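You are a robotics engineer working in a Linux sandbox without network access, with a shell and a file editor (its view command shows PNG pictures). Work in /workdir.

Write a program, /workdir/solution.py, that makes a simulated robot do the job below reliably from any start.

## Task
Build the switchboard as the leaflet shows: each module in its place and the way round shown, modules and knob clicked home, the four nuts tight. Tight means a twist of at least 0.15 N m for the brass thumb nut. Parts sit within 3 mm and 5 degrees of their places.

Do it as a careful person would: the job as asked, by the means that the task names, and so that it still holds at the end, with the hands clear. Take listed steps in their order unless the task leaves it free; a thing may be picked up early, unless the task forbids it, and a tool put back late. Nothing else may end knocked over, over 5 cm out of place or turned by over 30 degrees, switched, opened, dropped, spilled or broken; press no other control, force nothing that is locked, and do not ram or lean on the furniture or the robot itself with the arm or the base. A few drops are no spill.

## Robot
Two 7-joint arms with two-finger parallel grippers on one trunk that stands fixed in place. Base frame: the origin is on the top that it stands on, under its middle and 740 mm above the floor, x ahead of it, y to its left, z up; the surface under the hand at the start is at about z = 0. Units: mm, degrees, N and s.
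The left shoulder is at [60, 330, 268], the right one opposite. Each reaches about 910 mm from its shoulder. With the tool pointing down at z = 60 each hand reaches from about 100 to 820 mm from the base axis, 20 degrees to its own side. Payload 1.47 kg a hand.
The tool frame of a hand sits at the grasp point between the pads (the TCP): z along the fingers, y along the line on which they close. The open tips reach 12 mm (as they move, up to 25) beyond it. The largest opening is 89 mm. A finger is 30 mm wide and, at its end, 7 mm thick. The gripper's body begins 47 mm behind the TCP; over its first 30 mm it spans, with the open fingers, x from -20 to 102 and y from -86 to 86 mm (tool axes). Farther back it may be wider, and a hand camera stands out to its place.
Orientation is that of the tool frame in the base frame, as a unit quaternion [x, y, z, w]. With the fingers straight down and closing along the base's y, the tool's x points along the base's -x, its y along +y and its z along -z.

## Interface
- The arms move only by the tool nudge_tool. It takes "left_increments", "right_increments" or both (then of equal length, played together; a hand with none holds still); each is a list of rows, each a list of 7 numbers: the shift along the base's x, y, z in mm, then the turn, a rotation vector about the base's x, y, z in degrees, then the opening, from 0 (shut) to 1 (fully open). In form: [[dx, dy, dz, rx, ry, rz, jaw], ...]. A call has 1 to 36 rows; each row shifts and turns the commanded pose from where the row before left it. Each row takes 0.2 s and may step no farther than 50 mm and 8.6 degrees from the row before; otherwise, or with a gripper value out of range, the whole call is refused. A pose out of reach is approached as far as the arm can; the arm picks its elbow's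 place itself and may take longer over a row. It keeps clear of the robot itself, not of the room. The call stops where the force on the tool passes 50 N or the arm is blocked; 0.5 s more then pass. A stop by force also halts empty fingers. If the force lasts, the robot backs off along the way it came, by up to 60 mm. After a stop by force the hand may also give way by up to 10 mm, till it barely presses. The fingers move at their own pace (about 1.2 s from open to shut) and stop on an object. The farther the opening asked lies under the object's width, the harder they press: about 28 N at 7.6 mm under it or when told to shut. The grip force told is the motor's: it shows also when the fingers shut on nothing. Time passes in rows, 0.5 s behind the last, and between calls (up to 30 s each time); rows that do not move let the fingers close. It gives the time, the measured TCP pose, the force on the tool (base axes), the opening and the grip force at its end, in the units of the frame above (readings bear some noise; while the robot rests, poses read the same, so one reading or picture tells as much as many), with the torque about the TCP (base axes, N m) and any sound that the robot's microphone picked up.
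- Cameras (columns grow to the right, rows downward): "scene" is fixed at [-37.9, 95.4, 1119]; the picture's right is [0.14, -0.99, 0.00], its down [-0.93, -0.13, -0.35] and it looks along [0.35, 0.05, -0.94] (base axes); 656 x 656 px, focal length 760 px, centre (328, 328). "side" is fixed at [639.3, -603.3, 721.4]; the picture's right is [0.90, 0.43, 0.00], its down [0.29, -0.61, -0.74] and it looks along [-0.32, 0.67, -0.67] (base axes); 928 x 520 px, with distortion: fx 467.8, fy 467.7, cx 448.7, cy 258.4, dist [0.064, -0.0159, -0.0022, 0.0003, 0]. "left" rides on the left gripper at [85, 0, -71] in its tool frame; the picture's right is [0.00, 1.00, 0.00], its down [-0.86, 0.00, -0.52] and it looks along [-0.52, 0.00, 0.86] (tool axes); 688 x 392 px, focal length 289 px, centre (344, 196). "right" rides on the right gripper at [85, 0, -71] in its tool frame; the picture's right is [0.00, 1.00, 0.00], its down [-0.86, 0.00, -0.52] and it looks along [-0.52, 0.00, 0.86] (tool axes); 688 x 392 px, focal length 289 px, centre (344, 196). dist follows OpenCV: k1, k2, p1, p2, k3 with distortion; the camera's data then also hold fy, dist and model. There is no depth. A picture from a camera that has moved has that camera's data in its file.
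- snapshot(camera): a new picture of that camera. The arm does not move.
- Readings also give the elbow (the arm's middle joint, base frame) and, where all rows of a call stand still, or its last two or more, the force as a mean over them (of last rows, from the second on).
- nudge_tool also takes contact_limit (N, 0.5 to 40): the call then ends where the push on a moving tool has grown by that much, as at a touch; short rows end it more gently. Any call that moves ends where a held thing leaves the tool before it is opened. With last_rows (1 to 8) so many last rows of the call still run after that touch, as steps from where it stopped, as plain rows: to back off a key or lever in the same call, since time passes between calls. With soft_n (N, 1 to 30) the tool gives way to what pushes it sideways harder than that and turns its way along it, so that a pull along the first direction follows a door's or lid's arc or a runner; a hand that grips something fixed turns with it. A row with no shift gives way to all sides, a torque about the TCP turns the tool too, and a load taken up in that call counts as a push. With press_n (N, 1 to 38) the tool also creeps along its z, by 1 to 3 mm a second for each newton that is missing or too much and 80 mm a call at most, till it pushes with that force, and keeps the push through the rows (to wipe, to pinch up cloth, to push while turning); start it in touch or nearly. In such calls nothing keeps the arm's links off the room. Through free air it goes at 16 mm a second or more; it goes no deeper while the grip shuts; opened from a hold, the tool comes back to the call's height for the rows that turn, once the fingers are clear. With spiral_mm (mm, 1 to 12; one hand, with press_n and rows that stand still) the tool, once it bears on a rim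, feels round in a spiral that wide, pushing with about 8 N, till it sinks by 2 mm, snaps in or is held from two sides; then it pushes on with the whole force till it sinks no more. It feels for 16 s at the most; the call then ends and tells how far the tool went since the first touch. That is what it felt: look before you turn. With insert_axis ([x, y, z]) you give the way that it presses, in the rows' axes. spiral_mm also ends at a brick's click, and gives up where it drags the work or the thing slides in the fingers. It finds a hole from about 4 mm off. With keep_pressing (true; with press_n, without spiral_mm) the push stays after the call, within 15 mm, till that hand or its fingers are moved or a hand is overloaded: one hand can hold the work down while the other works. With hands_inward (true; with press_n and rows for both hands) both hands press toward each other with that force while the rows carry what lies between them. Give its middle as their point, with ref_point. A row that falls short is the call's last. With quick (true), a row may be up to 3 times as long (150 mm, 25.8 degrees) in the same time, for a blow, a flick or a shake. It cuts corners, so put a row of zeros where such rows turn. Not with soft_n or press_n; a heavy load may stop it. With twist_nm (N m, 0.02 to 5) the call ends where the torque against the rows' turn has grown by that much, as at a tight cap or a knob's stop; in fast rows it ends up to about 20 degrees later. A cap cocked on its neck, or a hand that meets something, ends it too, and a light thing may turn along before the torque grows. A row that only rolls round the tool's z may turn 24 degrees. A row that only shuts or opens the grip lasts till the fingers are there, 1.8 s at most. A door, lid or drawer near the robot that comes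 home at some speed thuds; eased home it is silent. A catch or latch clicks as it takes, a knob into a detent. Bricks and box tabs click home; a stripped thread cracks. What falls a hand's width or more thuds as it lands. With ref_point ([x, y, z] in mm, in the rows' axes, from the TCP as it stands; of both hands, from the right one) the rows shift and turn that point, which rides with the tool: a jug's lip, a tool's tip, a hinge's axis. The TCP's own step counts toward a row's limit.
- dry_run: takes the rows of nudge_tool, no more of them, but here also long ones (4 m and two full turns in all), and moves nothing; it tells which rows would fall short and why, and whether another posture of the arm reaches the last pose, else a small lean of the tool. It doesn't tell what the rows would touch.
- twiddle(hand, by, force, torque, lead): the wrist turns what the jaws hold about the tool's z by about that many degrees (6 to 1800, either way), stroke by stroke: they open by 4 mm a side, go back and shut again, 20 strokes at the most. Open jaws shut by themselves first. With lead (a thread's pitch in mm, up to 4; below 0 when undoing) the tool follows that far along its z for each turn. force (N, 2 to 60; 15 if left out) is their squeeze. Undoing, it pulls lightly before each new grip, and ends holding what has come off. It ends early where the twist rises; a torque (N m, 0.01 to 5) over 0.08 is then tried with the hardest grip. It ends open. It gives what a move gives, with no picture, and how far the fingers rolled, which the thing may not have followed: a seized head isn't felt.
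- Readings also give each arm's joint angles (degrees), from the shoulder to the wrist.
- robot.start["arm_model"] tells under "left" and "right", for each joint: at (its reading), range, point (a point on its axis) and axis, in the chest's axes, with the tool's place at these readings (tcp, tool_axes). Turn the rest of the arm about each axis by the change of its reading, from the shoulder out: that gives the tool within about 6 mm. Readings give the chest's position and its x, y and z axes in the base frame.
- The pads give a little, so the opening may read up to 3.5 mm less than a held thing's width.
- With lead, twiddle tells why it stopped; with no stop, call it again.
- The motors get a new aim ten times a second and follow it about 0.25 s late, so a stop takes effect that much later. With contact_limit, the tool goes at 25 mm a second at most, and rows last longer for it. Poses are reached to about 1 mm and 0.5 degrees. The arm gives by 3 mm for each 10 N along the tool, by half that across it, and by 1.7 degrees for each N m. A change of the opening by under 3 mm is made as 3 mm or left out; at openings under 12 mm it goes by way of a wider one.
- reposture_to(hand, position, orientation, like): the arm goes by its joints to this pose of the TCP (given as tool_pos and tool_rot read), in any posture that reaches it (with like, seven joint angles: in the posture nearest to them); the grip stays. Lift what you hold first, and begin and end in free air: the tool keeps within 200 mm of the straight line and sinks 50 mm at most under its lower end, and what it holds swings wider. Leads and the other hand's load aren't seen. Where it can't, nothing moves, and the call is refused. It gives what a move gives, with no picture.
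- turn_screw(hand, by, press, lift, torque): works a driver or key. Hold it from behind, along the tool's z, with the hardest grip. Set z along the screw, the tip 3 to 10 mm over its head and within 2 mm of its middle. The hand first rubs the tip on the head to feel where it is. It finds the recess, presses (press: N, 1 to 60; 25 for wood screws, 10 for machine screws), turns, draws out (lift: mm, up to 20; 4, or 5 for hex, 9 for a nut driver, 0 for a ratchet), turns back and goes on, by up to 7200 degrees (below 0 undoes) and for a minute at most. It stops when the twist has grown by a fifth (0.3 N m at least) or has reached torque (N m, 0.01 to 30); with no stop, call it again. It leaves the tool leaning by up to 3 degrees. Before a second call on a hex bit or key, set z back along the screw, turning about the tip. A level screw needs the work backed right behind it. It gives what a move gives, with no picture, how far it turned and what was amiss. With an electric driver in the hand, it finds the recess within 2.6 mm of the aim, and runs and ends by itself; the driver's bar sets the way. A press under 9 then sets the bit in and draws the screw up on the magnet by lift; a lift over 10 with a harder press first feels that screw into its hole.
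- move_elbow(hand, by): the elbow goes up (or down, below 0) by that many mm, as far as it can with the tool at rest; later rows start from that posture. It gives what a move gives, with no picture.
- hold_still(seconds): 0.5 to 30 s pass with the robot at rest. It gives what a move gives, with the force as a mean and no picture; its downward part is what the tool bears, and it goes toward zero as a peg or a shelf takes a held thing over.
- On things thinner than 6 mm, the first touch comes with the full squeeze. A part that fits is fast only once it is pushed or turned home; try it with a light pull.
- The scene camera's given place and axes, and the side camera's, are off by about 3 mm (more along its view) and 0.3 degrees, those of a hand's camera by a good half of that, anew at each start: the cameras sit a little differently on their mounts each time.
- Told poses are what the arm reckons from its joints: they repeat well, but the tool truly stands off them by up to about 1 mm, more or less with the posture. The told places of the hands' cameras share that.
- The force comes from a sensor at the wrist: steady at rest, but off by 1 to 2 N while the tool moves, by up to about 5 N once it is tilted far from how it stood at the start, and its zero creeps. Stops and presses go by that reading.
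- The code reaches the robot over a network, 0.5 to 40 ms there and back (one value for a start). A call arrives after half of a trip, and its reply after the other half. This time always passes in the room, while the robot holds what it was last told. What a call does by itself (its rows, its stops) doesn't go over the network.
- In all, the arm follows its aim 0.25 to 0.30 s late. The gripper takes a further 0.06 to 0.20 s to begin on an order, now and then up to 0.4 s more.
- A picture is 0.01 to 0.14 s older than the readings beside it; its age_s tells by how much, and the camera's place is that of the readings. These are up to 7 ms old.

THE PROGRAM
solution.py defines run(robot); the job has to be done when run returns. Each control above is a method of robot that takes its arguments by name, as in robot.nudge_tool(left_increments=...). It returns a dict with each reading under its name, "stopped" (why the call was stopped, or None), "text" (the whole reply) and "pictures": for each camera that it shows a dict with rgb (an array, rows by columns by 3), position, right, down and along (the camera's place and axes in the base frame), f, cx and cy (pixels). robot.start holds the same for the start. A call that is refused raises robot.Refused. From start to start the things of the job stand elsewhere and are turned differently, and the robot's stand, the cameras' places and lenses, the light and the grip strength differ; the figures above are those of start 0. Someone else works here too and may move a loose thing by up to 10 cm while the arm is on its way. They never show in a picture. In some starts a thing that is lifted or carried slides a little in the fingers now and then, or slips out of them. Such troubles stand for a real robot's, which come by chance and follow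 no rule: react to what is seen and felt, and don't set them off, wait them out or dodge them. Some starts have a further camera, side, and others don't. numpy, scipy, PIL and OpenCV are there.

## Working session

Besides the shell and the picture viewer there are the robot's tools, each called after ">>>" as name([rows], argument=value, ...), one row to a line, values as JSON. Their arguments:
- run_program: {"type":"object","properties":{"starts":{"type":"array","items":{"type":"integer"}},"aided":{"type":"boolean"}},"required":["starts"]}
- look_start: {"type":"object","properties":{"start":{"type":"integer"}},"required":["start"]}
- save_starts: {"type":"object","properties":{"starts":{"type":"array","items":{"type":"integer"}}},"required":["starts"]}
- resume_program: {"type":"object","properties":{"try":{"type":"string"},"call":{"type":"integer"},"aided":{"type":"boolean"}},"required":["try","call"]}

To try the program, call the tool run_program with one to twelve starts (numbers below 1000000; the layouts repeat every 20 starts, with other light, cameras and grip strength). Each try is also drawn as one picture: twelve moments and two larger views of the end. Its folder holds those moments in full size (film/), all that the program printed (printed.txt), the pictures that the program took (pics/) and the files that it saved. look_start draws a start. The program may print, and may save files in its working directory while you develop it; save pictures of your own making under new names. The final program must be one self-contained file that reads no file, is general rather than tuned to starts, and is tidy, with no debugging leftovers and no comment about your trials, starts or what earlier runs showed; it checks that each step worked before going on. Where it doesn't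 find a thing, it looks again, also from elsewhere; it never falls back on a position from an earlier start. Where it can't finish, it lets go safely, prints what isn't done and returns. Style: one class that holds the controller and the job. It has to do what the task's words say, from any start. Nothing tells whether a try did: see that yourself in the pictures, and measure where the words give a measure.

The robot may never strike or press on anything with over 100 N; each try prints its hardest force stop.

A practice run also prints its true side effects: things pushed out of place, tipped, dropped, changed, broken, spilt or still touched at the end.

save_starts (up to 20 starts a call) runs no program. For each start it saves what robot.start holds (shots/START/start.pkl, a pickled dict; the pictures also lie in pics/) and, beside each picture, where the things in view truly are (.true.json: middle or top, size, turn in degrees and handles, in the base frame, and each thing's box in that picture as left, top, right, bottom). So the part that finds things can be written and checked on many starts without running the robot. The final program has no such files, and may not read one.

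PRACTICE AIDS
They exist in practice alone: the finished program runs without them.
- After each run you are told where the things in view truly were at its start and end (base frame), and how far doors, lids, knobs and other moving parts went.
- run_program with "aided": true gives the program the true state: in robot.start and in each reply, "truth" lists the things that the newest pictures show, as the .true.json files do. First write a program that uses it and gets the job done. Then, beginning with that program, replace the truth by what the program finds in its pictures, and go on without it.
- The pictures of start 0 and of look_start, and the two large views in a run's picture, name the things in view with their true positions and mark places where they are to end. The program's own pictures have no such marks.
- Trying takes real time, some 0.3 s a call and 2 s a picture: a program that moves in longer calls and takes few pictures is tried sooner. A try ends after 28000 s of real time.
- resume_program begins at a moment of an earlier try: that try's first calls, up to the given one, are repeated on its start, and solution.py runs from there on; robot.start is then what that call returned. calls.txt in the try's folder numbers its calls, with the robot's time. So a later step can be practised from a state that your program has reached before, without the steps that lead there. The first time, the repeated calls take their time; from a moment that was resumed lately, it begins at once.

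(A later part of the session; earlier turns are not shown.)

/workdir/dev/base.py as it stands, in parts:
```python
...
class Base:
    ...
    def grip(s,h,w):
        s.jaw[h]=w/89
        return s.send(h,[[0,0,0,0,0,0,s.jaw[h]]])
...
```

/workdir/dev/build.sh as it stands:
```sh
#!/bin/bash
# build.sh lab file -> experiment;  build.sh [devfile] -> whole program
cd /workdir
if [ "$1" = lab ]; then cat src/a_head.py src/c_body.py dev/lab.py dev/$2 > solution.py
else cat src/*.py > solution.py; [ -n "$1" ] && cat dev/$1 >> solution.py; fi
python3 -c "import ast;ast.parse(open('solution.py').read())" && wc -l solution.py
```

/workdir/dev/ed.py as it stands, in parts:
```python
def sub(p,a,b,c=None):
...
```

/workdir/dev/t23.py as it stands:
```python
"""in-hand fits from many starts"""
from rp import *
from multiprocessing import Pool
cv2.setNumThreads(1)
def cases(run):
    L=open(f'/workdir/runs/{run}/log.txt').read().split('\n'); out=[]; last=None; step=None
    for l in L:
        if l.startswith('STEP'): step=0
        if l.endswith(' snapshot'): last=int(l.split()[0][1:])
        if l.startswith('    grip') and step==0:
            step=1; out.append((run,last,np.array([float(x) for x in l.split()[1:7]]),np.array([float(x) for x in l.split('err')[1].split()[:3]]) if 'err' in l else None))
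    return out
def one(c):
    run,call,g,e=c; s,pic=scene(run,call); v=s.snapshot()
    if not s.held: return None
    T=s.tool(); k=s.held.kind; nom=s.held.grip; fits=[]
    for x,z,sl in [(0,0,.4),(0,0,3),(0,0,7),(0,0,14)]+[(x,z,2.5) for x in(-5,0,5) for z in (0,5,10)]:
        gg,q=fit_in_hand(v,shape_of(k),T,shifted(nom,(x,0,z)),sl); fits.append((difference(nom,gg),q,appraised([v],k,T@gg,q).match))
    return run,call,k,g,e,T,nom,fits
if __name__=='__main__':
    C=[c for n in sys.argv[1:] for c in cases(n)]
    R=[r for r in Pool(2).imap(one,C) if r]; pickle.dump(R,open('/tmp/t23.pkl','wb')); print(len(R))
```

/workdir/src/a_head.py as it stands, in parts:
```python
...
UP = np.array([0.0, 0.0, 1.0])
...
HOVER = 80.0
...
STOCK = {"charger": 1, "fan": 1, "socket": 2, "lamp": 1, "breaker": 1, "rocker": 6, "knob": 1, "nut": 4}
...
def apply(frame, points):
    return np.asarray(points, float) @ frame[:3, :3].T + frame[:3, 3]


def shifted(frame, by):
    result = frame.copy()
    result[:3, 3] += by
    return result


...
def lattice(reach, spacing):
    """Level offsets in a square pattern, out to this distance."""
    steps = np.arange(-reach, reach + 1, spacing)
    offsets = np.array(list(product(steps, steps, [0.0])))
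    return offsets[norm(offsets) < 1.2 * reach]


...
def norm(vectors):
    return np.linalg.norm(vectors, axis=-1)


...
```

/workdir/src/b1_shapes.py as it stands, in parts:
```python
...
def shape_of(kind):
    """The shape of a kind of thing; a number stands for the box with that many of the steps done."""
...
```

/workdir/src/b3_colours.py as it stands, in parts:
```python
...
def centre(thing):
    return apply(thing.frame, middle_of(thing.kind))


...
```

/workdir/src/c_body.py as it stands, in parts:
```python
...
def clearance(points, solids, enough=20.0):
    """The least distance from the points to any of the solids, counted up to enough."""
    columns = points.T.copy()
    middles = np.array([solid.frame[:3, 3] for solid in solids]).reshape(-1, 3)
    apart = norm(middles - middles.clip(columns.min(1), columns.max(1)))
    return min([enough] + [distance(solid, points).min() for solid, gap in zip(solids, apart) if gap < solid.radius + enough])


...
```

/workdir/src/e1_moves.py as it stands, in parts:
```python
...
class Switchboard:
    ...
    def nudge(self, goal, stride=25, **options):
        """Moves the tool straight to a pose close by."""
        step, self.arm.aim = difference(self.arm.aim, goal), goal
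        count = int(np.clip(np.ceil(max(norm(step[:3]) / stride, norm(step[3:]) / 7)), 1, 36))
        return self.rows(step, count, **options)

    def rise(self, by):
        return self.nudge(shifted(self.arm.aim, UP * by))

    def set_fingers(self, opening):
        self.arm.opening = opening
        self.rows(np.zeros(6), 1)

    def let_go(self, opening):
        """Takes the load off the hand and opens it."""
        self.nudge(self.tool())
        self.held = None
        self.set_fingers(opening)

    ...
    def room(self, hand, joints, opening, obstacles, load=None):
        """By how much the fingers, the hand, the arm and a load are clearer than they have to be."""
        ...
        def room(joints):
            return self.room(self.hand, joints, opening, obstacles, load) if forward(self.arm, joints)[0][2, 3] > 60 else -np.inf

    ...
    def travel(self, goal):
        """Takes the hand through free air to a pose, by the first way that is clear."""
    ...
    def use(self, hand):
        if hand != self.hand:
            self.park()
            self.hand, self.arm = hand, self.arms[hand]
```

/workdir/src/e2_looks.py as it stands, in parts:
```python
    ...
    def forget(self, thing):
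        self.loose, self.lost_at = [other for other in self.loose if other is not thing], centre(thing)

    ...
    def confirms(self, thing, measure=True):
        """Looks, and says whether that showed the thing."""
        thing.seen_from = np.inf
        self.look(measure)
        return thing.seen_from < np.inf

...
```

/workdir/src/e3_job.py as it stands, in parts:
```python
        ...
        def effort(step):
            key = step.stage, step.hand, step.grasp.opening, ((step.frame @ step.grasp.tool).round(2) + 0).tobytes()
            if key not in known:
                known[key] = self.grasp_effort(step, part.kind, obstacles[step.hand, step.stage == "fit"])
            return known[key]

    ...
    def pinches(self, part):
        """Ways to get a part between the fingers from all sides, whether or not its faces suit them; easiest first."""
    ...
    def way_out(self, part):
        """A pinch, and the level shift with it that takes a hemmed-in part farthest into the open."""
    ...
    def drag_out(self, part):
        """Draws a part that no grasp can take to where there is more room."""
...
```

```bash
cd /workdir; cat src/b2_edges.py src/b3_colours.py
```

```text
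# ---------------------------------------------------------------- fitting shapes to edges in pictures

def make_view(picture, mount):
    told = pose(picture["position"])
    told[:3, :3] = Rotation.from_matrix(np.c_[picture["right"], picture["down"], picture["along"]]).as_matrix()
    rgb = cv2.GaussianBlur(picture["rgb"].astype(np.float32), (0, 0), 0.7)
    usable = np.pad(np.ones(np.subtract(rgb.shape[:2], 6), np.uint8), 3)
    return Record(camera=told @ mount, focal=picture["f"], rgb=rgb, usable=usable,
                  centre=np.array([picture["cx"], picture["cy"]]) - 0.5)


def project(view, points):
    """The pixels of points that are given in the camera's own frame."""
    return points[..., :2] / points[..., 2:].clip(1) * view.focal + view.centre


def pixel_index(view, pixels):
    """Rows and columns for looking pixels up; those outside the picture land on its unusable border."""
    rows, columns = view.usable.shape
    return (pixels[..., 1] + 0.5).clip(0, rows - 1).astype(int), (pixels[..., 0] + 0.5).clip(0, columns - 1).astype(int)


def silhouette(view, points, margin):
    """The mask of the convex body with these corners, widened by so many pixels."""
    points, mask = apply(inverse(view.camera), points), np.zeros_like(view.usable)
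    ahead, behind = points[points[:, 2] >= 15], points[points[:, 2] < 15, None]
    if len(ahead):
        cuts = ahead + (behind - ahead) * (ahead[:, 2:] - 15) / (ahead[:, 2:] - behind[..., 2:])
        hull = cv2.convexHull(project(view, np.vstack([ahead, *cuts])).round().astype(np.int32))
        cv2.fillConvexPoly(mask, hull, 1)
        cv2.polylines(mask, [hull], True, 1, 2 * margin + 1)
    return mask > 0


def covered(view, kind, frame, margin):
    """The mask of what a thing hides; a plate's openings stay free."""
    mask = silhouette(view, apply(frame, shape_of(kind).corners), margin)
    for outline in openings_of(kind):
        below, above = (silhouette(view, apply(frame, ring(outline, height)), 0) for height in (0, 6))
        mask &= cv2.erode(np.uint8(below & above), np.ones((2 * margin + 1,) * 2, np.uint8)) == 0
    return mask


def in_sight(shape, points, eye):
    """Which of the points on a shape aren't hidden from the eye by the shape itself."""
    rays, clear = unit(eye - points), np.ones(len(points), bool)
    for planes in shape.solids:
        gap, rate = -(points @ planes[:, :3].T + planes[:, 3] + 0.05), rays @ planes[:, :3].T + 1e-9
        enter, leave = np.where(rate < 0, gap / rate, 0.1).max(1), np.where(rate > 0, gap / rate, 1e9).min(1)
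        clear &= enter.clip(0.1) >= leave
    return clear


def seen_edges(view, shape, frame):
    """The visible edge points of a shape at this pose in the camera's frame, their pixels and normals."""
    eye, edges = inverse(frame)[:3, 3], shape.edges
    first, second = (((eye - edges[:, :3]) * edges[:, i:i + 3]).sum(1) > 0 for i in (6, 9))
    pixels = project(view, apply(frame, edges[:, :3]))
    keep = np.where(edges[:, 12] > 0, first != second, first | second) & (view.usable[pixel_index(view, pixels)] > 0)
    keep[keep] = in_sight(shape, edges[keep, :3], eye)
    edges, pixels = edges[keep], pixels[keep]
    along = unit(project(view, apply(frame, edges[:, :3] + 0.1 * edges[:, 3:6])) - pixels)
    return edges[:, :3], pixels, along[:, ::-1] * [1, -1]


def edge_profiles(view, pixels, normals, reach):
    """How sharply the picture changes across each edge point, in quarter pixels from -reach to reach."""
    offsets = np.arange(-4 * reach - 3, 4 * reach + 4)[:, None] / 4
    colours = 0
    for aside in (-1, 0, 1):
        at = ((pixels + aside * normals[:, ::-1] * [1, -1])[:, None] + offsets * normals[:, None]).astype(np.float32)
        colours = colours + cv2.remap(view.rgb, at[..., 0], at[..., 1], cv2.INTER_CUBIC, borderMode=cv2.BORDER_REPLICATE) / 3
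    return norm(colours[:, 6:] - colours[:, :-6]) / np.sqrt(4 * colours[:, 3:-3].mean(2).clip(8) + 50)


def measure_edges(views, shape, placing, values, spread, reach):
    """Edge profiles in all views, and how far each edge point moves across itself with each value."""
    profiles, rates = [np.zeros((0, 8 * reach + 1))], [np.zeros((0, len(values)))]
    for view in views:
        points, pixels, normals = seen_edges(view, shape, placing(view, values))
        if len(points):
            profiles.append(edge_profiles(view, pixels, normals, reach))
            moves = [project(view, apply(placing(view, values + step), points)) - pixels for step in np.diag(spread) / 100]
            rates.append((np.array(moves) * normals).sum(2).T * 100)
    return np.vstack(profiles), np.vstack(rates)


def best_shift(profiles, rates):
    """The change of the values, within one spread each, that lays most edge points on edges."""
    random, best = np.random.default_rng(0), np.zeros((1, rates.shape[1]))
    strength, rows = np.tanh(profiles / 3), np.arange(len(profiles))
    for width in (1, 0.35, 0.15):
        tries = np.vstack([best, (best + random.uniform(-width, width, (900 // len(best), *best.shape)).clip(-1, 1)).reshape(-1, best.shape[1])])
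        columns = (4 * tries @ rates.T + profiles.shape[1] / 2).clip(0, profiles.shape[1] - 1).astype(int)
        best = tries[np.argsort(-strength[rows, columns].mean(1))[:12]]
    return best[0]


def align(views, shape, placing, spread, search=True):
    """Fits the values of placing(view, values), which gives the shape's pose in a view's camera frame.

    Returns them with the share of the visible edge points that lie on an edge.
    """
    values, spread = np.zeros(len(spread)), np.array(spread, float)
    if search:
        profiles, rates = measure_edges(views, shape, placing, values, spread, 16)
        values += best_shift(profiles, rates) * spread if len(rates) else 0
    for reach in (3, 2, 2):
        profiles, rates = measure_edges(views, shape, placing, values, spread, reach)
        if len(rates) < 12:
            return values, 0.0
        offsets, rows = np.arange(1 - 4 * reach, 4 * reach) / 4, np.arange(len(rates))
        before, middle, after = profiles[:, :-2], profiles[:, 1:-1], profiles[:, 2:]
        peaks = ((middle >= before) & (middle > after)) * middle
        i = (np.sqrt(peaks) * np.exp(-(offsets / reach) ** 2)).argmax(1)
        found = offsets[i] + ((before - after) / (before - 2 * middle + after).clip(None, -1e-6))[rows, i].clip(-1, 1) / 8
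        trust, step = np.tanh(peaks[rows, i]) ** 2, np.zeros(len(values))
        for _ in range(5):
            weights = trust / (1 + ((found - rates @ step) / (0.25 * reach)) ** 2)
            step = np.linalg.solve((rates.T * weights) @ rates + np.eye(len(values)), (rates.T * weights) @ found - values / spread)
        values += step * spread
    return values, float(np.mean(trust * np.exp(-((found - rates @ step) / 0.9) ** 2)))


def fit_in_place(views, kind, frame, spread):
    """A thing's pose after shifts and turns of about these spreads; those without a spread are left out."""
    def shoved(values):
        return stepped(frame[None], (values @ np.eye(6)[spread > 0])[None], middle_of(kind))[0, 0]

    values, quality = align(views, shape_of(kind), lambda view, v: inverse(view.camera) @ shoved(v), spread[spread > 0])
    return shoved(values), quality


def fit_in_hand(view, shape, tool, grip, slack):
    """A held thing's pose in the tool frame; slack is how far it can slide across and along the fingers, and swing."""
    def slipped(values):
        return pose(UP * 18) @ small_move(values) @ shifted(grip, UP * -18)

    values, quality = align([view], shape, lambda view, v: inverse(view.camera) @ tool @ slipped(v),
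                            (slack[0], 0.8, slack[1], 0.6, slack[2], 0.6))
    return slipped(values), quality


def fit_mount(views, shape, frame):
    """How a hand's camera truly sits on its mount, from views of one level thing with the hand turned."""
    def slid(values):
        return frame @ pose((*values[:2], 0), values[2])

    values, quality = align(views, shape, lambda view, v: inverse(view.camera @ small_move(v[3:])) @ slid(v),
                            (2, 2, 0.5, 2, 2, 4, 0.25, 0.25, 0.25), search=False)
    return slid(values), small_move(values[3:]), quality


# ---------------------------------------------------------------- finding things by their colours

def colour_features(view):
    return np.log(view.rgb + 4) @ np.float32([[1, -0.5, 1 / 3], [0, 1, 1 / 3], [-1, -0.5, 1 / 3]])


def mat_colour(view):
    """The hue that the mat has in this camera: that of the greenest large part of the picture."""
    hues = colour_features(view)[::3, ::3, :2].reshape(-1, 2)
    return np.median(hues[hues[:, 1] > np.percentile(hues[:, 1], 93) - 0.05], axis=0)


def weigh_colours(view, hue):
    """Adds where the mat is seen, and for each material how much each pixel speaks for it, from -1 to 1."""
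    def spread_out(values):
        small = cv2.resize(values, None, fx=1 / 8, fy=1 / 8, interpolation=cv2.INTER_AREA)
        return cv2.resize(cv2.GaussianBlur(small, (0, 0), 4), values.shape[::-1])

    def like_mat(hues):
        return 1 / (1 + np.square(hues / np.float32([0.11, 0.07])).sum(2) ** 3)

    features = colour_features(view) - np.float32([*hue, 0])
    weights = like_mat(features[..., :2]) * view.usable + np.float32(1e-4)
    features[..., 2] -= spread_out(weights * features[..., 2]) / spread_out(weights)
    dark = 0.5 - np.tanh(5 * (features[..., 2] + 0.95)) / 2
    glare = ((view.rgb[..., 0] - 228) / 18).clip(0, 1)
    mat = like_mat(features[..., :2] + features[..., 2:].clip(-0.8, 0) * np.float32([0.09, 0.04])) * (1 - dark) * (1 - glare)
    view.mat = cv2.morphologyEx((mat > 0.5) * view.usable, cv2.MORPH_OPEN, np.ones((7, 7), np.uint8))
    view.foreign, view.evidence = mat < 0.5, np.empty((len(COLOURS), *mat.shape), np.float32)
    for layer, (material, (mean, spread)) in zip(view.evidence, COLOURS.items()):
        alike = 1 / (1 + (np.square((features - np.float32(mean)) / np.float32(spread)).sum(2) / 8) ** 2)
        if material == "black":
            alike = np.maximum(alike, dark * (features[..., 1] > -0.25))
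        elif material == "brass":
            alike = np.maximum(alike, 0.7 * (features[..., 2] > 0.8) * (features[..., 0] > 0.18))
        if material in ("white", "beige", "brass"):
            alike = np.maximum(alike, 0.8 * glare * (view.rgb[..., 1] > 200))
        layer[:] = (1 - mat) * (1.2 * alike - 0.2) - mat
    view.open = view.usable.copy()


def on_level(view, pixels, height):
    """Where the rays through these pixels meet a level; rays that don't are taken very far."""
    rays = np.c_[(pixels - view.centre) / view.focal, np.ones(len(pixels))] @ view.camera[:3, :3].T
    return view.camera[:3, 3] + rays * (height - view.camera[2, 3]) / rays[:, 2:].clip(None, -1e-3)


def support(views, faces, frames):
    """For a shape at each of many poses: the summed evidence under its faces, and their pixels in view and in all."""
    result = np.zeros((3, len(frames)))
    for view in views:
        seen = (inverse(view.camera) @ frames).astype(np.float32)
        turn = seen[:, :3, :3].transpose(0, 2, 1)
        points = faces[:, :3].astype(np.float32) @ turn + seen[:, None, :3, 3]
        facing = -(points * (faces[:, 3:6].astype(np.float32) @ turn)).sum(2)
        areas = faces[:, 6] * facing.clip(0) * view.focal ** 2 / points[..., 2].clip(60) ** 3
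        index = pixel_index(view, project(view, points))
        counted = areas * view.open[index]
        result += [(counted * view.evidence[(faces[:, 7].astype(int), *index)]).sum(1), counted.sum(1), areas.sum(1)]
    return result


def placed(frame, places, yaws):
    """A pose over the origin, brought to each of the places with each of the turns."""
    steps = np.array([[*place, 0, 0, yaw] for yaw in yaws for place in places], float)
    return stepped(frame[None], steps, inverse(frame)[:3, 3])[0].reshape(len(yaws), -1, 4, 4)


def climb(views, kind, frames, steps, keep, samples):
    """Moves each guess toward better support, in ever smaller steps, and keeps the best of them."""
    faces = shape_of(kind).faces
    faces = faces[:samples] * np.r_[np.ones(6), max(1, len(faces) / samples), 1]
    moves = np.vstack([np.zeros(6), np.diag(steps)[steps > 0], -np.diag(steps)[steps > 0]])
    for scale, share in ((1, 1), (1, 1), (1, 0.6), (0.6, 0.6), (0.6, 0.6), (0.4, 0.6), (0.25, 0.6), (0.15, 0)):
        for _ in range(len(moves) // 6):
            tries = stepped(frames, scale * moves, middle_of(kind))
            scores = support(views, faces, tries.reshape(-1, 4, 4))[0].reshape(len(frames), -1)
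            frames = tries[np.arange(len(frames)), scores.argmax(1)]
        order = np.argsort(-scores.max(1))[:max(keep, int(len(frames) * share))]
        frames, best = frames[order], scores[order].max(1)
    return list(zip(best, frames))


def is_usual(kind, frame):
    """Whether the thing stands upright or, being narrow, lies on its side."""
    return frame[2, 2] > 0.9 or (kind in NARROW and abs(frame[2, 0]) > 0.9)


def seen_faces(view, kind, frame):
    shape, eye = shape_of(kind), apply(inverse(frame), view.camera[:3, 3])
    faces = shape.faces[((eye - shape.faces[:, :3]) * shape.faces[:, 3:6]).sum(1) > 0]
    return faces[in_sight(shape, faces[:, :3], eye)]


def discounted(view, things):
    """The view, in which the colours that known things have speak for nothing else."""
    evidence = view.evidence.copy()
    for thing in things:
        faces = seen_faces(view, thing.kind, thing.frame)
        pixels = project(view, apply(inverse(view.camera) @ thing.frame, faces[:, :3]))
        for material in set(faces[:, 7].astype(int)):
            mask = np.zeros_like(view.usable)
            mask[pixel_index(view, pixels[faces[:, 7] == material])] = 1
            np.minimum(evidence[material], 0, out=evidence[material], where=cv2.dilate(mask, np.ones((9, 9), np.uint8)) > 0)
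    return Record(**{**vars(view), "evidence": evidence})


def appraised(views, kind, frame, quality):
    """A thing at this pose, with how well its colours bear it out and how much of it is shown."""
    evidence, shown, whole = sum(support([view], seen_faces(view, kind, frame), frame[None])[:, 0] for view in views)
    return Record(kind=kind, frame=frame, quality=quality, match=evidence / (shown + 1), shown=shown / (whole + 1), pixels=shown,
                  score=evidence * quality ** 2 * (1 if is_usual(kind, frame) else 0.65),
                  seen_from=min(norm(view.camera[:3, 3] - frame[:3, 3]) for view in views))


def judged(views, kind, frame, shift, turn, freedom=FLAT):
    return appraised(views, kind, *fit_in_place(views, kind, frame, np.repeat([shift, turn], 3) * freedom))


def is_sound(thing):
    return min(thing.match, thing.quality) > 0.25 and thing.quality + thing.match / 2 > (0.66 if thing.kind in STOCK else 0.5)


def centre(thing):
    return apply(thing.frame, middle_of(thing.kind))


def nearest_like(kind, frame, other):
    """Of the poses in which a thing is just as in this one, the nearest to another."""
    return min((frame @ pose(yaw=turn) for turn in like_turns(kind)), key=lambda like: norm(difference(like, other)))


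def best_of(things):
    return max(things, key=lambda thing: thing.score)


def identified(views, thing):
    """The best of all modules that have this one's outline, each tried every way round."""
    thing = best_of(judged(views, thing.kind, shifted(thing.frame, offset), 3, 6 if thing.kind in STOCK else 1.5)
                    for offset in lattice(4, 4))
    if thing.kind not in WIDE + NARROW:
        return thing
    kinds = WIDE if thing.kind in WIDE else NARROW
    turns = range(0, 360, 90 if thing.kind in WIDE and abs(thing.frame[2, 2]) > 0.9 else 180)
    return best_of(judged(views, kind, thing.frame @ pose(yaw=turn), 1, 1.5) for kind in kinds for turn in turns)


def recognise(views, place, kinds=tuple(STOCK)):
    """The small part that best explains what the views show at this place on the table."""
    guesses = []
    for kind in kinds:
        for rest in rests_of(kind):
            yaws = [0] if kind in ROUND and abs(rest[2, 2]) > 0.9 else range(0, 360, 30)
            starts = placed(rest, [place * (1, 1, 0)], yaws)[:, 0]
            score, frame = climb(views, kind, starts, np.repeat([5, 12], 3) * FLAT, 1, 260)[0]
            guesses.append((score * (1 if is_usual(kind, rest) else 0.75), kind, frame))
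    things = []
    for _, kind, frame in sorted(guesses, key=lambda guess: -guess[0])[:7]:
        things += [judged(views, kind, turned(frame, turn, apply(frame, middle_of(kind))), 3, 6) for turn in (0, 180)]
    return identified(views, best_of(things))


def search(views, kind, places, yaws, freedom=FLAT):
    """The poses that best explain a thing of known kind, which rests near one of the places and turns."""
    faces, starts = shape_of(kind).faces[:120], []
    for frames in (frames for rest in rests_of(kind) for frames in placed(rest, places, yaws)):
        starts += list(frames[np.argsort(-support(views, faces, frames)[0])[:3]])
    steps, keep, samples = ((4, 10), 10, 260) if kind in STOCK else ((12, 6), 3, 1500)
    return [frame for _, frame in climb(views, kind, np.array(starts), np.repeat(steps, 3) * freedom, keep, samples)]


def find_large(views, kind, places, yaws=range(0, 180, 20), freedom=FLAT):
    """The box, a plate or the leaflet."""
    turns = (0,) if kind in (0, "cover", "leaflet") else (0, 180)
    return best_of(judged(views, kind, frame @ pose(yaw=turn), 5, 2, freedom)
                   for frame in search(views, kind, places, yaws, freedom) for turn in turns)


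def find_askew(views, kind, places, known):
    """A thing that has fallen, and may lie at any tilt on the known ones; None unless each view tells of it."""
    telling = [discounted(view, known) for view in views]
    if kind in PLATES:
        found = find_large(telling, kind, places, range(0, 180, 15), ANYHOW)
    else:
        turns = [0] if kind in ROUND else range(0, 360, 90 if kind in WIDE else 180)
        found = best_of(judged(telling, kind, frame @ pose(yaw=turn), 2.5, 6, ANYHOW)
                        for frame in search(telling, kind, places, range(0, 360, 30), ANYHOW) for turn in turns)
    found = judged(views, kind, found.frame, 1.5, 3 if kind in STOCK else 1, ANYHOW)
    singly = [appraised([view], kind, found.frame, found.quality) for view in telling]
    return found if is_sound(found) and all(seen.match > 0.1 or seen.shown < 0.4 for seen in singly) else None


def blobs(view, farthest):
    """The places on the table of what is in view, not the mat and not yet explained; the largest first."""
    spots = cv2.morphologyEx(view.foreign * view.open, cv2.MORPH_OPEN, np.ones((5, 5), np.uint8))
    _, _, stats, pixels = cv2.connectedComponentsWithStats(spots)
    places = on_level(view, pixels[1:], 12)
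    ranges = norm(places - view.camera[:3, 3])
    areas = stats[1:, cv2.CC_STAT_AREA] * (apply(inverse(view.camera), places)[:, 2] / view.focal) ** 3 * view.focal / ranges
    return [places[i] for i in np.argsort(-areas) if areas[i] > 170 and ranges[i] < farthest]
```

```bash
cd /workdir/dev; cat ed.py; cat offline.py; cat drops.py; cat t24.py; cat spy.sh; cat spy.py 2>/dev/null | head -120
```

```text
def sub(p,a,b,c=None):
    p='/workdir/src/'+p+'.py' if '/' not in p else p
    s=open(p).read()
    if c is None:
        assert s.count(a)==1,(p,a,s.count(a)); s=s.replace(a,b)
    else:
        i=s.index(a); j=s.index(b,i) if b else len(s); s=s[:i]+c+s[j:]
    open(p,'w').write(s)
from sol import *
import json
from multiprocessing import Pool
cv2.setNumThreads(1)
def truth_of(n):
    seen={}
    for f in glob.glob(f'/workdir/shots/{n}/pics/*.true.json'):
        for t in json.load(open(f))['things']: seen[t['name'],tuple(t['centre'])]=t
    return [true_frame(t) for t in seen.values()]
class Fake:
    class Refused(Exception): pass
    def __init__(s,n): s.start=pickle.load(open(f'/workdir/shots/{n}/start.pkl','rb'))
class Dry(Switchboard):
    swings=0
    def put(s,T,q=None):
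        q=posture(s.arm,T) if q is None else q
        s.readings=dict(s.readings); h=s.hand
        s.readings[h+'_tool_pos']=T[:3,3]; s.readings[h+'_tool_rot']=Rotation.from_matrix(T[:3,:3]).as_quat(); s.readings[h+'_joint angles']=q; s.readings['stopped']=None
    def command(s,control,**k):
        if control=='reposture_to': s.swings+=1; q=np.array(k['like']); s.put(forward(s.arm,q)[0],q)
        else: s.put(s.arm.aim)
        s.readings[s.hand+'_width']=s.arm.opening or s.want
        return ''
    def look(s,measure=True):
        for t in s.loose+[s.board]: t.seen_from=100
    def take_hold(s,m):
        s.want=m.grasp.width; s.m=m
        s.out.append(f"{str(m.part.kind)[:3]}{m.hand[0].upper()}{'' if m.stage=='fit' else '~'}{m.whole_cost:.1f}" if m.part is not s.board else f'BOX{m.hand[0]}{m.cost:.1f}'); return super().take_hold(m)
    def slide_board(s,c):
        d=difference(s.board.frame,c[-1]); s.out.append(f'[{norm(d[:3]):.0f}/{d[5]:.0f}]'); return super().slide_board(c)
    def do_step(s,*a):
        try: return super().do_step(*a)
        except RuntimeError: s.out.append('!'); raise
    def follow_board(s): pass
    def click_home(s,kind,seat): s.arm.opening=0; s.rise(30); return True
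    lay_flat=screw_down=click_home
    def height_over(s,g): return 0
    def survey(s,h):
        n=s.n; rng=np.random.default_rng(n+s.seed)
        for hand,T in s.lookouts(300): s.use(hand); s.travel(T)
        th=[Record(kind=0 if k=='box' else k,frame=T,quality=1,seen_from=300) for k,T in truth_of(n)]
        s.board=[t for t in th if t.kind==0][0]; s.loose=[t for t in th if t.kind!=0]; s.stands=[t.frame for t in s.loose if t.kind in PLATES]
        s.leaflet=Record(frame=pose((567,s.table[:,1].mean()+rng.uniform(-15,15),0)))
        while sum(t.kind=='nut' for t in s.loose)<4:
            p=np.array([rng.uniform(330,520),s.table[:,1].mean()+rng.uniform(-400,400),10])
            if clearance(p[None],s.obstacles('left'),60)>40: s.loose.append(Record(kind='nut',frame=pose(p*[1,1,0]),quality=1,seen_from=300))
        return True
def one(n):
    import io,contextlib
    d=Dry(Fake(n)); d.n=n; d.seed=0; d.out=[]; t=time.time(); b=io.StringIO()
    with contextlib.redirect_stdout(b):
        try: d.build()
        except Exception as e:
            import traceback; print(traceback.format_exc()[-200:])
    return f"{n} t{time.time()-t:.0f} sw{d.swings} {' '.join(d.out)} {sorted(set(b.getvalue().splitlines())) if '!' in d.out else b.getvalue().strip()}"
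if __name__=='__main__':
    for r in Pool(2).imap(one,list(map(int,sys.argv[1:])) or range(20)): print(r,flush=True)
"""random drops: can the planner deal with them?"""
from offline import *
def trial(a):
    n,seed=a; rng=np.random.default_rng(seed*20+n); d=Dry(Fake(n)); d.n=n; d.seed=0; d.out=[]; d.survey(None)
    kind=rng.choice(['nut','nut','knob','rocker','rocker','socket','fan','lamp','breaker']); num=[k for k,*_ in STEPS].index(kind)
    if (c:=d.board_course()): d.board.frame=c[-1]
    for k,*_ in STEPS[:num]: p=d.parts(k)[0]; d.forget(p)
    d.loose=[t for t in d.loose if distance(footprint(d.board.frame),centre(t)[None])[0]>25]; d.board.kind=num
    if d.parts(kind): d.forget(d.parts(kind)[0])
    ri=rng.integers(len(rests_of(kind))); rest=rests_of(kind)[ri]; obs=d.obstacles('left')
    while 1:
        p=d.board.frame[:3,3]+[*rng.uniform(-230,230,2),0]; T=pose(p,rng.uniform(0,360))@rest
        gap=clearance(apply(T,shape_of(kind).faces[:,:3]),obs,60)
        if 0<gap<50 and p[0]>150 and distance(footprint(d.board.frame),p[None])[0]>0: break
    part=Record(kind=kind,frame=T,quality=1,seen_from=100); d.loose.append(part); t=time.time()
    m=d.plan(part,pose(STEPS[num][1:]))
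    note=''
    for _ in range(2):
        if m: break
        try: pinch,shift=d.way_out(part)
        except RuntimeError: note+=' STUCK'; break
        note+=f' drag {shift[:2]}'; part.frame=shifted(part.frame,shift); m=d.plan(part,pose(STEPS[num][1:]))
    return f"{n},{seed} {kind} rest {ri} at {p[:2].round()} gap {gap:.0f} board {distance(footprint(d.board.frame),p[None])[0]:.0f} t {time.time()-t:.0f} "+(f"cost {m.whole_cost:.1f}" if m else 'NONE')+note
if __name__=='__main__':
    R=list(Pool(2).imap(trial,list(product(range(20),range(int(sys.argv[1]))))))
    print(len(R),'trials'); print('\n'.join(r for r in R if 'NONE' in r)); print('dragged',sum('drag' in r for r in R),'slow',sum(int(r.split(' t ')[1].split()[0])>8 for r in R))
from t23 import *
def one2(c):
    run,call,g,e=c; s,pic=scene(run,call); v=s.snapshot()
    if not s.held: return None
    T=s.tool(); nom=s.held.grip
    try: s.check_grip(v); ok=1
    except RuntimeError: ok=0
    d=difference(nom,s.held.grip)
    return run,call,s.held.kind,s.held.grasp.fits,g,e,d,None if e is None else e+T[:3,:3]@(d[:3]-g[:3]),ok
if __name__=='__main__':
    C=[c for n in sys.argv[1:] for c in cases(n)]
    R=[r for r in Pool(2).imap(one2,C) if r]
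    E=np.array([[r[5],r[7]] for r in R if r[5] is not None and r[3] and r[8] and r[2]!='nut'])
    print(len(E),'median abs old/new',np.median(abs(E),0),'90%',np.percentile(abs(E),90,axis=0))
    for run,call,k,f,g,e,d,en,ok in R:
        if not ok and k!='cover' or f and (norm(d[:2]-g[:2])>1.5 or (en is not None and norm(en)>3.5)): print(run[9:],call,k,ok,'old',g[[0,1,2,4]],e,'new',d[[0,1,2,4,5]].round(1),en if en is None else en.round(1))
#!/bin/bash
# spy.sh [STOP_AFTER] [resume state file]
cd /workdir; dev/build.sh spy.py
[ -n "$1" ] && sed -i "s/^STOP_AFTER = None/STOP_AFTER = $1/" solution.py
[ -n "$2" ] && sed -i "s#^RESUME = None#RESUME = '$2'#" solution.py
true


# ======== development only
import pickle, time, traceback, os, json
RESUME = None
STOP_AFTER = None
NAMES={'wooden':0,'module':'grid','cover':'cover','rocker':'rocker','five-pin':'socket','trip':'breaker','fan':'fan','pilot':'lamp','charging':'charger','regulator':'knob'}
LOOKS={}
LOG=open('log.txt','w')
def F(a,n=1): return ' '.join(f'{v:.{n}f}' for v in np.ravel(a))
def log(*a): print(*a,file=LOG,flush=True)
class Wrap:
    def __init__(s,r): s.r=r; s.n=0; s.start=r.start; s.Refused=r.Refused; s.truth=r.start.get('truth'); s.clock=0
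    def __getattr__(s,name):
        def call(**k):
            try: out=getattr(s.r,name)(**k)
            except s.r.Refused as e:
                s.n+=1; log(f'  #{s.n} {name} REFUSED {e}'); raise
            s.n+=1; s.clock=out.get('clock',s.clock)
            if out.get('truth'): s.truth=out['truth']
            if name=='snapshot': log(f'  #{s.n} snapshot'); return out
            h=k.get('hand') or ('left' if 'left_increments' in k else 'right')
            T=pose(out[h+'_tool_pos']); T[:3,:3]=Rotation.from_quat(out[h+'_tool_rot']).as_matrix()
            opts={a:b for a,b in k.items() if a not in('hand','position','like','orientation') and 'incr' not in a}
            log(f"  #{s.n} {s.clock:.0f}s {name[:5]} {h[0]} {F(tool_numbers(T))} F {F(out[h+'_contact_force'])} T {F(out[h+'_ft_torque'],2)} w {out[h+'_width']} g {out[h+'_gripper_force']}",
                opts or '', out['stopped'] or '', out.get('heard') or '', out.get('fingers rolled') or '')
            return out
        return call
class Spy(Switchboard):
    def err(s,kind,frame):
        tr=s.robot.truth
        if not tr: return ''
        tr=tr['things'] if isinstance(tr,dict) else tr
        k=0 if isinstance(kind,int) else kind
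        P=shape_of(k).corners; c=apply(frame,(P.min(0)+P.max(0))/2)
        ts=[t for t in tr if NAMES.get(t['name'].split()[0])==k]
        if not ts: return 'no truth'
        t=min(ts,key=lambda t:norm(np.array(t['centre'])-c))
        return f"err {F(c-t['centre'])} yaw {wrap(heading(frame[:,0])-t['yaw']):.1f} tilt {t['tilt']}"
    def tell(s,t): log(f"    {t.kind} at {F(tool_numbers(t.frame@DOWNWARD))} q {t.quality:.2f} m {getattr(t,'match',0):.2f} from {t.seen_from:.0f} {s.err(t.kind,t.frame)}")
    def survey(s,h):
        if RESUME:
            st=pickle.load(open(RESUME,'rb')); vars(s).update(dict(level_board=None,doubts=0),**st); s.arm=s.arms[s.hand]; s.arm.aim=s.tool(); return True
        super().survey(h)
        for t in [s.leaflet,s.board]+s.loose: s.tell(t)
        for h,a in s.arms.items(): log('mount',h,F(difference(np.eye(4),a.mount),2))
        log('table',F(s.table)); return True
    def state(s): return {k:v for k,v in vars(s).items() if k not in('robot','readings','arm')}
    def look(s,measure=True):
        before={id(t):t.frame for t in s.loose+[s.board]}; old=list(s.loose)
        LOOKS[s.robot.n+1]=pickle.dumps({**s.state(),'readings':{k:v for k,v in s.readings.items() if k.startswith(HANDS)}})
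        try: r=super().look(measure)
        finally:
            for t in [s.board]+s.loose:
                if before.get(id(t)) is not t.frame: s.tell(t)
            for t in old:
                if all(t is not o for o in s.loose): log('    gone',t.kind,F(t.frame[:3,3]))
            if not measure: log('    close: m',round(s.board.match,2),'seen' if s.board.seen_from<np.inf else 'UNSEEN')
            elif s.held: log('    grip',F(difference(inverse(s.held.grasp.tool),s.held.grip)),'part z',F(s.held.grip[:3,3]),s.err(s.held.kind,s.tool()@s.held.grip))
        return r
    def do_step(s,kind,seat):
        if STOP_AFTER is not None and s.board.kind>=STOP_AFTER: raise KeyboardInterrupt
        pickle.dump(s.state(),open(f'state_{s.robot.n}.pkl','wb'))
        log(f'STEP {s.board.kind} {kind} after call {s.robot.n} cpu {time.process_time():.0f}')
        try: return super().do_step(kind,seat)
        except Exception as e: log('SETBACK',repr(e)); raise
    def dropped_in(s,k,seat):
        r=super().dropped_in(k,seat)
        if r is not None: log('  DROPPED IN')
        return r
    def inspect(s,k,place):
        log('  inspect',k,F(place,0)); f=s.fallen; super().inspect(k,place)
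        if s.fallen is not f: log('  FALLEN'); s.tell(s.fallen)
    def slide_board(s,c):
        log('  slide',F(difference(s.board.frame,c[-1]))); return super().slide_board(c)
    def get_clear(s):
        try: return super().get_clear()
        except Exception as e: log('SETBACK clear',repr(e)); raise
    def pick(s,m):
        log(f"  move {m.hand} cost {m.whole_cost:.2f} {m.stage} from {F(tool_numbers(m.part.frame@m.grasp.tool),0)} to {F(tool_numbers(m.frame@m.grasp.tool),0)}"); super().pick(m)
def run(robot):
    if RESUME:
        s=Spy.__new__(Spy); s.robot=Wrap(robot); s.readings=robot.start; s.survey(None); s.held=None
    else: s=Spy(Wrap(robot))
    try: s.build()
    except KeyboardInterrupt: pass
    except Exception: print(traceback.format_exc()[-700:]); log(traceback.format_exc())
    pickle.dump(LOOKS,open('looks.pkl','wb'))
    log('END',s.faults,'cpu',time.process_time())
```

```bash
cd /workdir/dev; cat > /tmp/e.py <<'EOF'
from ed import sub
sub('c_body','for lean in (-12, 12, -22, 22)]]','for lean in (-12, 12, -22, 22, -32, 32)]]')
sub('e3_job','    def way_out(self, part):','    # ------------------------------------------------------------ getting the board','''    def way_out(self, part):
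        """A pinch, and the level shift with it that takes a hemmed-in part farthest into the open."""
        points, feet = apply(part.frame, shape_of(part.kind).corners), np.array([arm.foot for arm in self.arms.values()])
        for pinch in self.pinches(part)[:12] if part.kind in STOCK else ():
            obstacles = self.obstacles(pinch.hand, [part])
            for shift in sorted(lattice(105, 35), key=lambda shift: norm(shift) / 20 - min(
                    clearance(points + shift, obstacles, 50), norm(centre(part) + shift - feet).min() - 200)):
                if norm(shift) and self.effort(pinch.hand, shifted(pinch.tool, shift), pinch.opening, obstacles) < np.inf:
                    return pinch, shift
        raise RuntimeError(f"there is no way to take the {part.kind} to its place")

''')
sub('e3_job','    def drag_out(self, part):','    def carry_over','''    def lift_out(self, part):
        """Pinches a part that no proper grasp can take, and puts it where there is more room."""
        pinch, shift = self.way_out(part)
        self.use(pinch.hand)
        self.failures.append((self.hand, pinch.tool))
        self.set_fingers(pinch.opening)
        self.travel(shifted(pinch.tool, UP * HOVER))
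        place = centre(part)
        if self.confirms(part) and norm(centre(part) - place) < 4 and not self.nudge(pinch.tool, stride=5, contact_limit=6):
            self.set_fingers(0)
            self.rise(HOVER)
            self.nudge(shifted(self.arm.aim, shift))
            self.nudge(shifted(pinch.tool, shift), stride=4, contact_limit=3)
            self.let_go(pinch.opening)
            self.rise(HOVER)
            place += shift
        self.forget(part)
        self.lost_at = place

''')
sub('e3_job','self.drag_out(','self.lift_out(')
sub('e2_looks','''            fits.append((worth + 0.15 * (not z) - turn / 1200 + 0.02 * min(0, grip[2, 3] - held.grip[2, 3]), worth, grip))''',
'''            across, _, along = grip[:3, 3] - held.grip[:3, 3]
            fits.append((worth + 0.15 * (not z) - turn / 1200 + 0.02 * min(0, along) - 0.025 * abs(across), worth, grip))''')
EOF
python /tmp/e.py 2>&1 || PYTHONPATH=. python /tmp/e.py; cat sol.py | head -20; cd ..; dev/build.sh; cd dev; export OMP_NUM_THREADS=1; time python t24.py 023_start{0,1,3,4,7,9,11,13} 2>&1 | tail -30
```

```text
Traceback (most recent call last):
  File "/tmp/e.py", line 1, in <module>
    from ed import sub
ModuleNotFoundError: No module named 'ed'
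import glob,pickle,time,sys,os
exec(''.join(open(f).read() for f in sorted(glob.glob('/workdir/src/*.py'))))
np.set_printoptions(suppress=True,linewidth=200,precision=2)
NAMES={'wooden':'box','module':'grid','cover':'cover','rocker':'rocker','five-pin':'socket','trip':'breaker','fan':'fan','pilot':'lamp','charging':'charger','regulator':'knob'}
def true_frame(t):
    k=NAMES[t['name'].split()[0]]; x,y,z=t['centre']
    if t['tilt']>45:
        zc=17.5 if k=='breaker' else 16
        return k,pose((x,y,8.72+zc*.122),t['yaw'],-83)@pose((0,0,-zc))
    return k,pose((x,y,14 if k in('grid','cover') else 0),t['yaw'])
def blind(view,tool,w):
    for b in finger_blocks(w): view.usable[silhouette(view,apply(tool,corners(b)),4)]=0
def draw(view,items,gamma=.7,scale=1):
    im=(255*(view.rgb.clip(0,255)/255)**gamma).astype(np.uint8)[:,:,::-1].copy(); im[view.usable==0,2]=im[view.usable==0,2]//2+60
    im=cv2.resize(im,None,fx=scale,fy=scale,interpolation=cv2.INTER_CUBIC)
    for S,T in items:
        for q in seen_edges(view,S,inverse(view.camera)@T)[1]: cv2.circle(im,tuple(np.round(((q+.5)*scale-.5)*8).astype(int)),5,(255,255,0),-1,cv2.LINE_AA,3)
    return im
def sheet(ims,cols,out='/workdir/pics/a.png'):
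    H=max(i.shape[0] for i in ims);W=max(i.shape[1] for i in ims)
1815 solution.py
152 median abs old/new [[0.7  0.9  0.5 ]
 [0.76 0.98 0.4 ]] 90% [[1.4  1.7  1.1 ]
 [1.37 1.73 0.95]]
0 543 rocker 0 old [-0.2  0.2 -0.3  1.1] [-0.   0.  -0.8] new [0. 0. 0. 0. 0.] [-0.4  0.  -0.8]
1 327 nut 0 old [ 1.3 -0.8  0.7  1.3] [0.8 0.4 0.1] new [0. 0. 0. 0. 0.] [-0.   1.8  0.7]
3 691 cover 0 old [-0.  0. -0.  0.] [-0.5  3.3 13.8] new [0. 0. 0. 0. 0.] [-0.5  3.3 13.8]
3 705 cover 0 old [-0.  0. -0. -0.] [ 0.2  3.5 13.1] new [0. 0. 0. 0. 0.] [ 0.2  3.5 13.1]
3 719 cover 0 old [ 0.  0. -0. -0.] [-0.5  3.3 14. ] new [0. 0. 0. 0. 0.] [-0.5  3.3 14. ]
3 733 cover 0 old [ 0.  0. -0. -0.] [-0.1  2.7 14.1] new [0. 0. 0. 0. 0.] [-0.1  2.7 14.1]
3 747 cover 0 old [ 0. -0. -0.  0.] [-1.   2.3 15.3] new [0. 0. 0. 0. 0.] [-1.   2.3 15.3]
3 761 cover 0 old [ 0. -0. -0. -0.] [-0.5  2.1 13.7] new [0. 0. 0. 0. 0.] [-0.5  2.1 13.7]
3 790 nut 0 old [ 0.  0. -0. -0.] [ 0.1  2.7 13.5] new [0. 0. 0. 0. 0.] [ 0.1  2.7 13.5]
3 804 cover 0 old [ 0.  0. -0. -0.] [-0.4  1.6 12.3] new [0. 0. 0. 0. 0.] [-0.4  1.6 12.3]
3 819 cover 0 old [-0.  0. -0. -0.] [-0.5  2.6 12.7] new [0. 0. 0. 0. 0.] [-0.5  2.6 12.7]
3 833 cover 0 old [-0.  0. -0.  0.] [-0.4  2.4 11.3] new [0. 0. 0. 0. 0.] [-0.4  2.4 11.3]
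7 46 knob 1 old [-3.2  1.3  2.5  0.2] [ 2.3  2.7 -2.5] new [-3.3  1.3  2.5 -0.4 -0. ] [ 2.4  2.7 -2.5]
9 634 nut 0 old [ 0.1 -0.3 -0.6  0.4] [-1.6 -1.   0.7] new [0. 0. 0. 0. 0.] [-1.3 -1.2  0.1]
11 240 socket 1 old [ 1.3 -0.5  0.   0.8] [0.4 3.2 0.1] new [ 1.6 -0.6 -0.3  0.7  0.1] [0.4 3.5 0.4]
11 488 rocker 1 old [-5.8 -0.1 -0.9 -3.9] [-1.8 -6.4  1.1] new [ 3.5 -0.2  0.4  0.3  0.1] [ 0.   2.7 -0.2]
real	0m47.185s
user	1m29.941s
sys	0m2.615s
```

```bash
cd /workdir/dev; cat t23.py; cat rp.py; for c in 0:543 1:327 9:634; do grep -A4 -B2 "#${c#*:} " ../runs/023_start${c%:*}/log.txt | cut -c1-170; echo; done
```

```text
"""in-hand fits from many starts"""
from rp import *
from multiprocessing import Pool
cv2.setNumThreads(1)
def cases(run):
    L=open(f'/workdir/runs/{run}/log.txt').read().split('\n'); out=[]; last=None; step=None
    for l in L:
        if l.startswith('STEP'): step=0
        if l.endswith(' snapshot'): last=int(l.split()[0][1:])
        if l.startswith('    grip') and step==0:
            step=1; out.append((run,last,np.array([float(x) for x in l.split()[1:7]]),np.array([float(x) for x in l.split('err')[1].split()[:3]]) if 'err' in l else None))
    return out
def one(c):
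    run,call,g,e=c; s,pic=scene(run,call); v=s.snapshot()
    if not s.held: return None
    T=s.tool(); k=s.held.kind; nom=s.held.grip; fits=[]
    for x,z,sl in [(0,0,.4),(0,0,3),(0,0,7),(0,0,14)]+[(x,z,2.5) for x in(-5,0,5) for z in (0,5,10)]:
        gg,q=fit_in_hand(v,shape_of(k),T,shifted(nom,(x,0,z)),sl); fits.append((difference(nom,gg),q,appraised([v],k,T@gg,q).match))
    return run,call,k,g,e,T,nom,fits
if __name__=='__main__':
    C=[c for n in sys.argv[1:] for c in cases(n)]
    R=[r for r in Pool(2).imap(one,C) if r]; pickle.dump(R,open('/tmp/t23.pkl','wb')); print(len(R))
"""replay of a look: s,pic=scene(run,call)"""
from sol import *
import json,re,__main__
from PIL import Image
def load(f):
    d=json.load(open(f[:-4]+'.json')); d['rgb']=np.array(Image.open(f).convert('RGB')); return d
class R:
    class Refused(Exception): pass
def scene(run,call):
    d=f'/workdir/runs/{run}'; L=open(d+'/log.txt').read().split('\n')
    snaps=[int(l.split()[0][1:]) for l in L if l.endswith(' snapshot')]
    f=sorted(glob.glob(d+'/pics/*.png'),key=lambda f:int(os.path.basename(f).split('_')[0]))[4:][snaps.index(call)]
    pic=load(f); hand=f.split('_')[-1][:-4]
    s=Switchboard.__new__(Switchboard); s.robot=R(); s.robot.snapshot=lambda camera:{'pictures':{camera:pic}}
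    if os.path.exists(d+'/looks.pkl'):
        vars(s).update(pickle.loads(pickle.load(open(d+'/looks.pkl','rb'))[call])); s.arm=s.arms[s.hand]; return s,pic
    n=max(k for k in (int(g.split('_')[-1][:-4]) for g in glob.glob(d+'/state_*.pkl')) if k<call)
    vars(s).update(pickle.load(open(f'{d}/state_{n}.pkl','rb'))); s.hand=hand; s.arm=s.arms[hand]
    i=L.index(f'  #{call} snapshot'); prev=[l for l in L[:i] if ' F ' in l][-1]; w=float(prev.split(' w ')[1].split()[0])
    cam=pose(pic['position']); cam[:3,:3]=Rotation.from_matrix(np.c_[pic['right'],pic['down'],pic['along']]).as_matrix()
    c=pose(CAMERA_PLACE); a=np.radians(CAMERA_LEAN); c[:3,:3]=np.array([[0,1,0],[-np.cos(a),0,-np.sin(a)],[-np.sin(a),0,np.cos(a)]]).T
    v=[float(x) for x in prev.split(' F ')[0].split()[-6:]]; T=tool_pose(v[:3],*v[3:])
    s.readings={hand+'_tool_pos':T[:3,3],hand+'_tool_rot':Rotation.from_matrix(T[:3,:3]).as_quat(),hand+'_width':w}; s.arm.aim=T
    g=[l for l in L[i:i+12] if l.startswith('    grip')]
    if float(prev.split(' g ')[1].split()[0])>10 and w>5 and g:
        j=max(k for k in range(i) if L[k].startswith('  move')); mv=L[j]
        tool0=[float(x) for x in mv.split('from')[1].split('to')[0].split()]; T0=tool_pose(tool0[:3],*tool0[3:])
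        part=min(s.loose,key=lambda t:norm(centre(t)[:2]-apply(T0,(0,0,20))[:2]))
        gr=min(grasps_of(part.kind),key=lambda q:norm(difference(part.frame@q.tool,T0)))
        s.loose=[t for t in s.loose if t is not part]; s.held=Record(kind=part.kind,grasp=gr,grip=inverse(gr.tool),origin=part.frame)
    return s,pic
def show(t): return f"{t.kind} {tool_numbers(t.frame@DOWNWARD).round(1)} q {t.quality:.2f} m {t.match:.2f} shown {t.shown:.2f} from {t.seen_from:.0f}"
if __name__=='__main__':
    ims=[]
    for a in sys.argv[1:]:
        run,call=a.split(':'); s,pic=scene(run,int(call)); v=s.snapshot(); items=[]
        if s.held:
            try: s.check_grip(v)
            except RuntimeError as e: print(e)
            items.append((shape_of(s.held.kind),s.tool()@s.held.grip))
        s.close_off(v); b=s.board; now=appraised([v],b.kind,b.frame,b.quality); print(a,s.held and s.held.kind,show(now)); now=identified([v],b); print('   ->',show(now))
        ims.append(draw(v,items+[(shape_of(b.kind),now.frame)],scale=1.25))
    sheet(ims,2)
  #541 726s nudge l 422.7 713.7 109.7 -12.4 -23.7 0.0 F -0.5 0.0 -0.6 T 0.02 -0.08 -0.02 w 44.9 g 27.0    
  #542 729s repos l 435.3 668.5 111.0 -30.0 59.8 0.1 F 0.0 -1.3 -0.4 T 0.11 0.02 -0.16 w 44.9 g 27.1    
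  #543 snapshot
    grip -0.2 0.2 -0.3 -0.2 1.1 -0.1 part z -18.1 0.2 30.1 err -0.0 0.0 -0.8 yaw -0.3 tilt 0
  #544 730s nudge l 434.0 668.1 110.8 -30.2 59.0 -0.2 F 0.4 -1.0 -0.5 T 0.09 0.06 -0.10 w 44.9 g 26.2    
  #545 731s nudge l 433.9 669.1 61.2 -30.2 58.9 -0.4 F 0.0 -1.3 -0.7 T 0.14 0.05 -0.15 w 44.9 g 27.0    
  #546 734s nudge l 434.7 668.8 30.0 -30.1 59.0 -0.3 F 0.2 -1.4 0.3 T 0.14 0.06 -0.14 w 44.9 g 26.5 {'contact_limit': 3} stopped in row 8 (left hand): the force on the to

  #325 587s nudge l 547.5 488.6 128.8 -93.9 4.7 -0.2 F 0.1 0.1 -1.1 T 0.01 0.04 -0.01 w 44.4 g 27.7    
  #326 592s repos l 480.1 458.8 128.3 90.1 4.6 -0.1 F 0.1 0.0 -1.0 T 0.01 0.05 0.00 w 44.4 g 26.9    
  #327 snapshot
    rocker at 413.3 703.4 9.0 115.4 -83.7 0.0 q 0.85 m 0.88 from 386 err 0.1 1.1 -0.3 yaw 0.4 tilt 83
    rocker at 399.9 402.6 0.0 89.6 -0.0 0.0 q 0.60 m 0.94 from 223 err -0.1 -0.4 -0.0 yaw -0.4 tilt 0
    grip 1.3 -0.8 0.7 -0.1 1.3 0.4 part z -20.7 -0.8 29.8 err 0.8 0.4 0.1 yaw -0.3 tilt 78
  #328 593s nudge l 479.2 459.7 128.4 90.5 3.3 -0.1 F 0.2 0.0 -1.2 T 0.01 0.09 0.01 w 44.4 g 27.3    

  #632 851s nudge l 275.8 -258.4 119.2 89.7 -0.4 0.2 F 0.3 -0.3 -2.0 T 0.08 0.05 0.00 w 27.2 g 27.8    
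  #633 855s repos l 241.8 -21.1 114.8 -105.8 -0.1 -0.1 F 0.6 -0.2 -1.3 T -0.03 0.11 0.00 w 27.2 g 27.9    
  #634 snapshot
    14 at 250.0 5.4 0.0 -105.9 -0.0 0.0 q 0.56 m 0.57 from 198 err -0.0 0.4 -0.8 yaw -179.9 tilt 0
    grip 0.1 -0.3 -0.6 0.3 0.4 0.0 part z 29.1 -0.3 24.6 err -1.6 -1.0 0.7 yaw -179.9 tilt 0
  #635 856s nudge l 241.8 -22.8 115.3 -105.9 -0.6 0.6 F 0.4 -0.2 -1.5 T -0.04 0.08 0.00 w 27.2 g 27.7    
  #636 859s nudge l 241.9 -23.2 91.2 -106.1 -0.3 0.2 F 0.3 0.2 -0.1 T -0.12 0.24 -0.05 w 27.2 g 27.6 {'contact_limit': 6} stopped in row 8 (left hand): the force on the t
```

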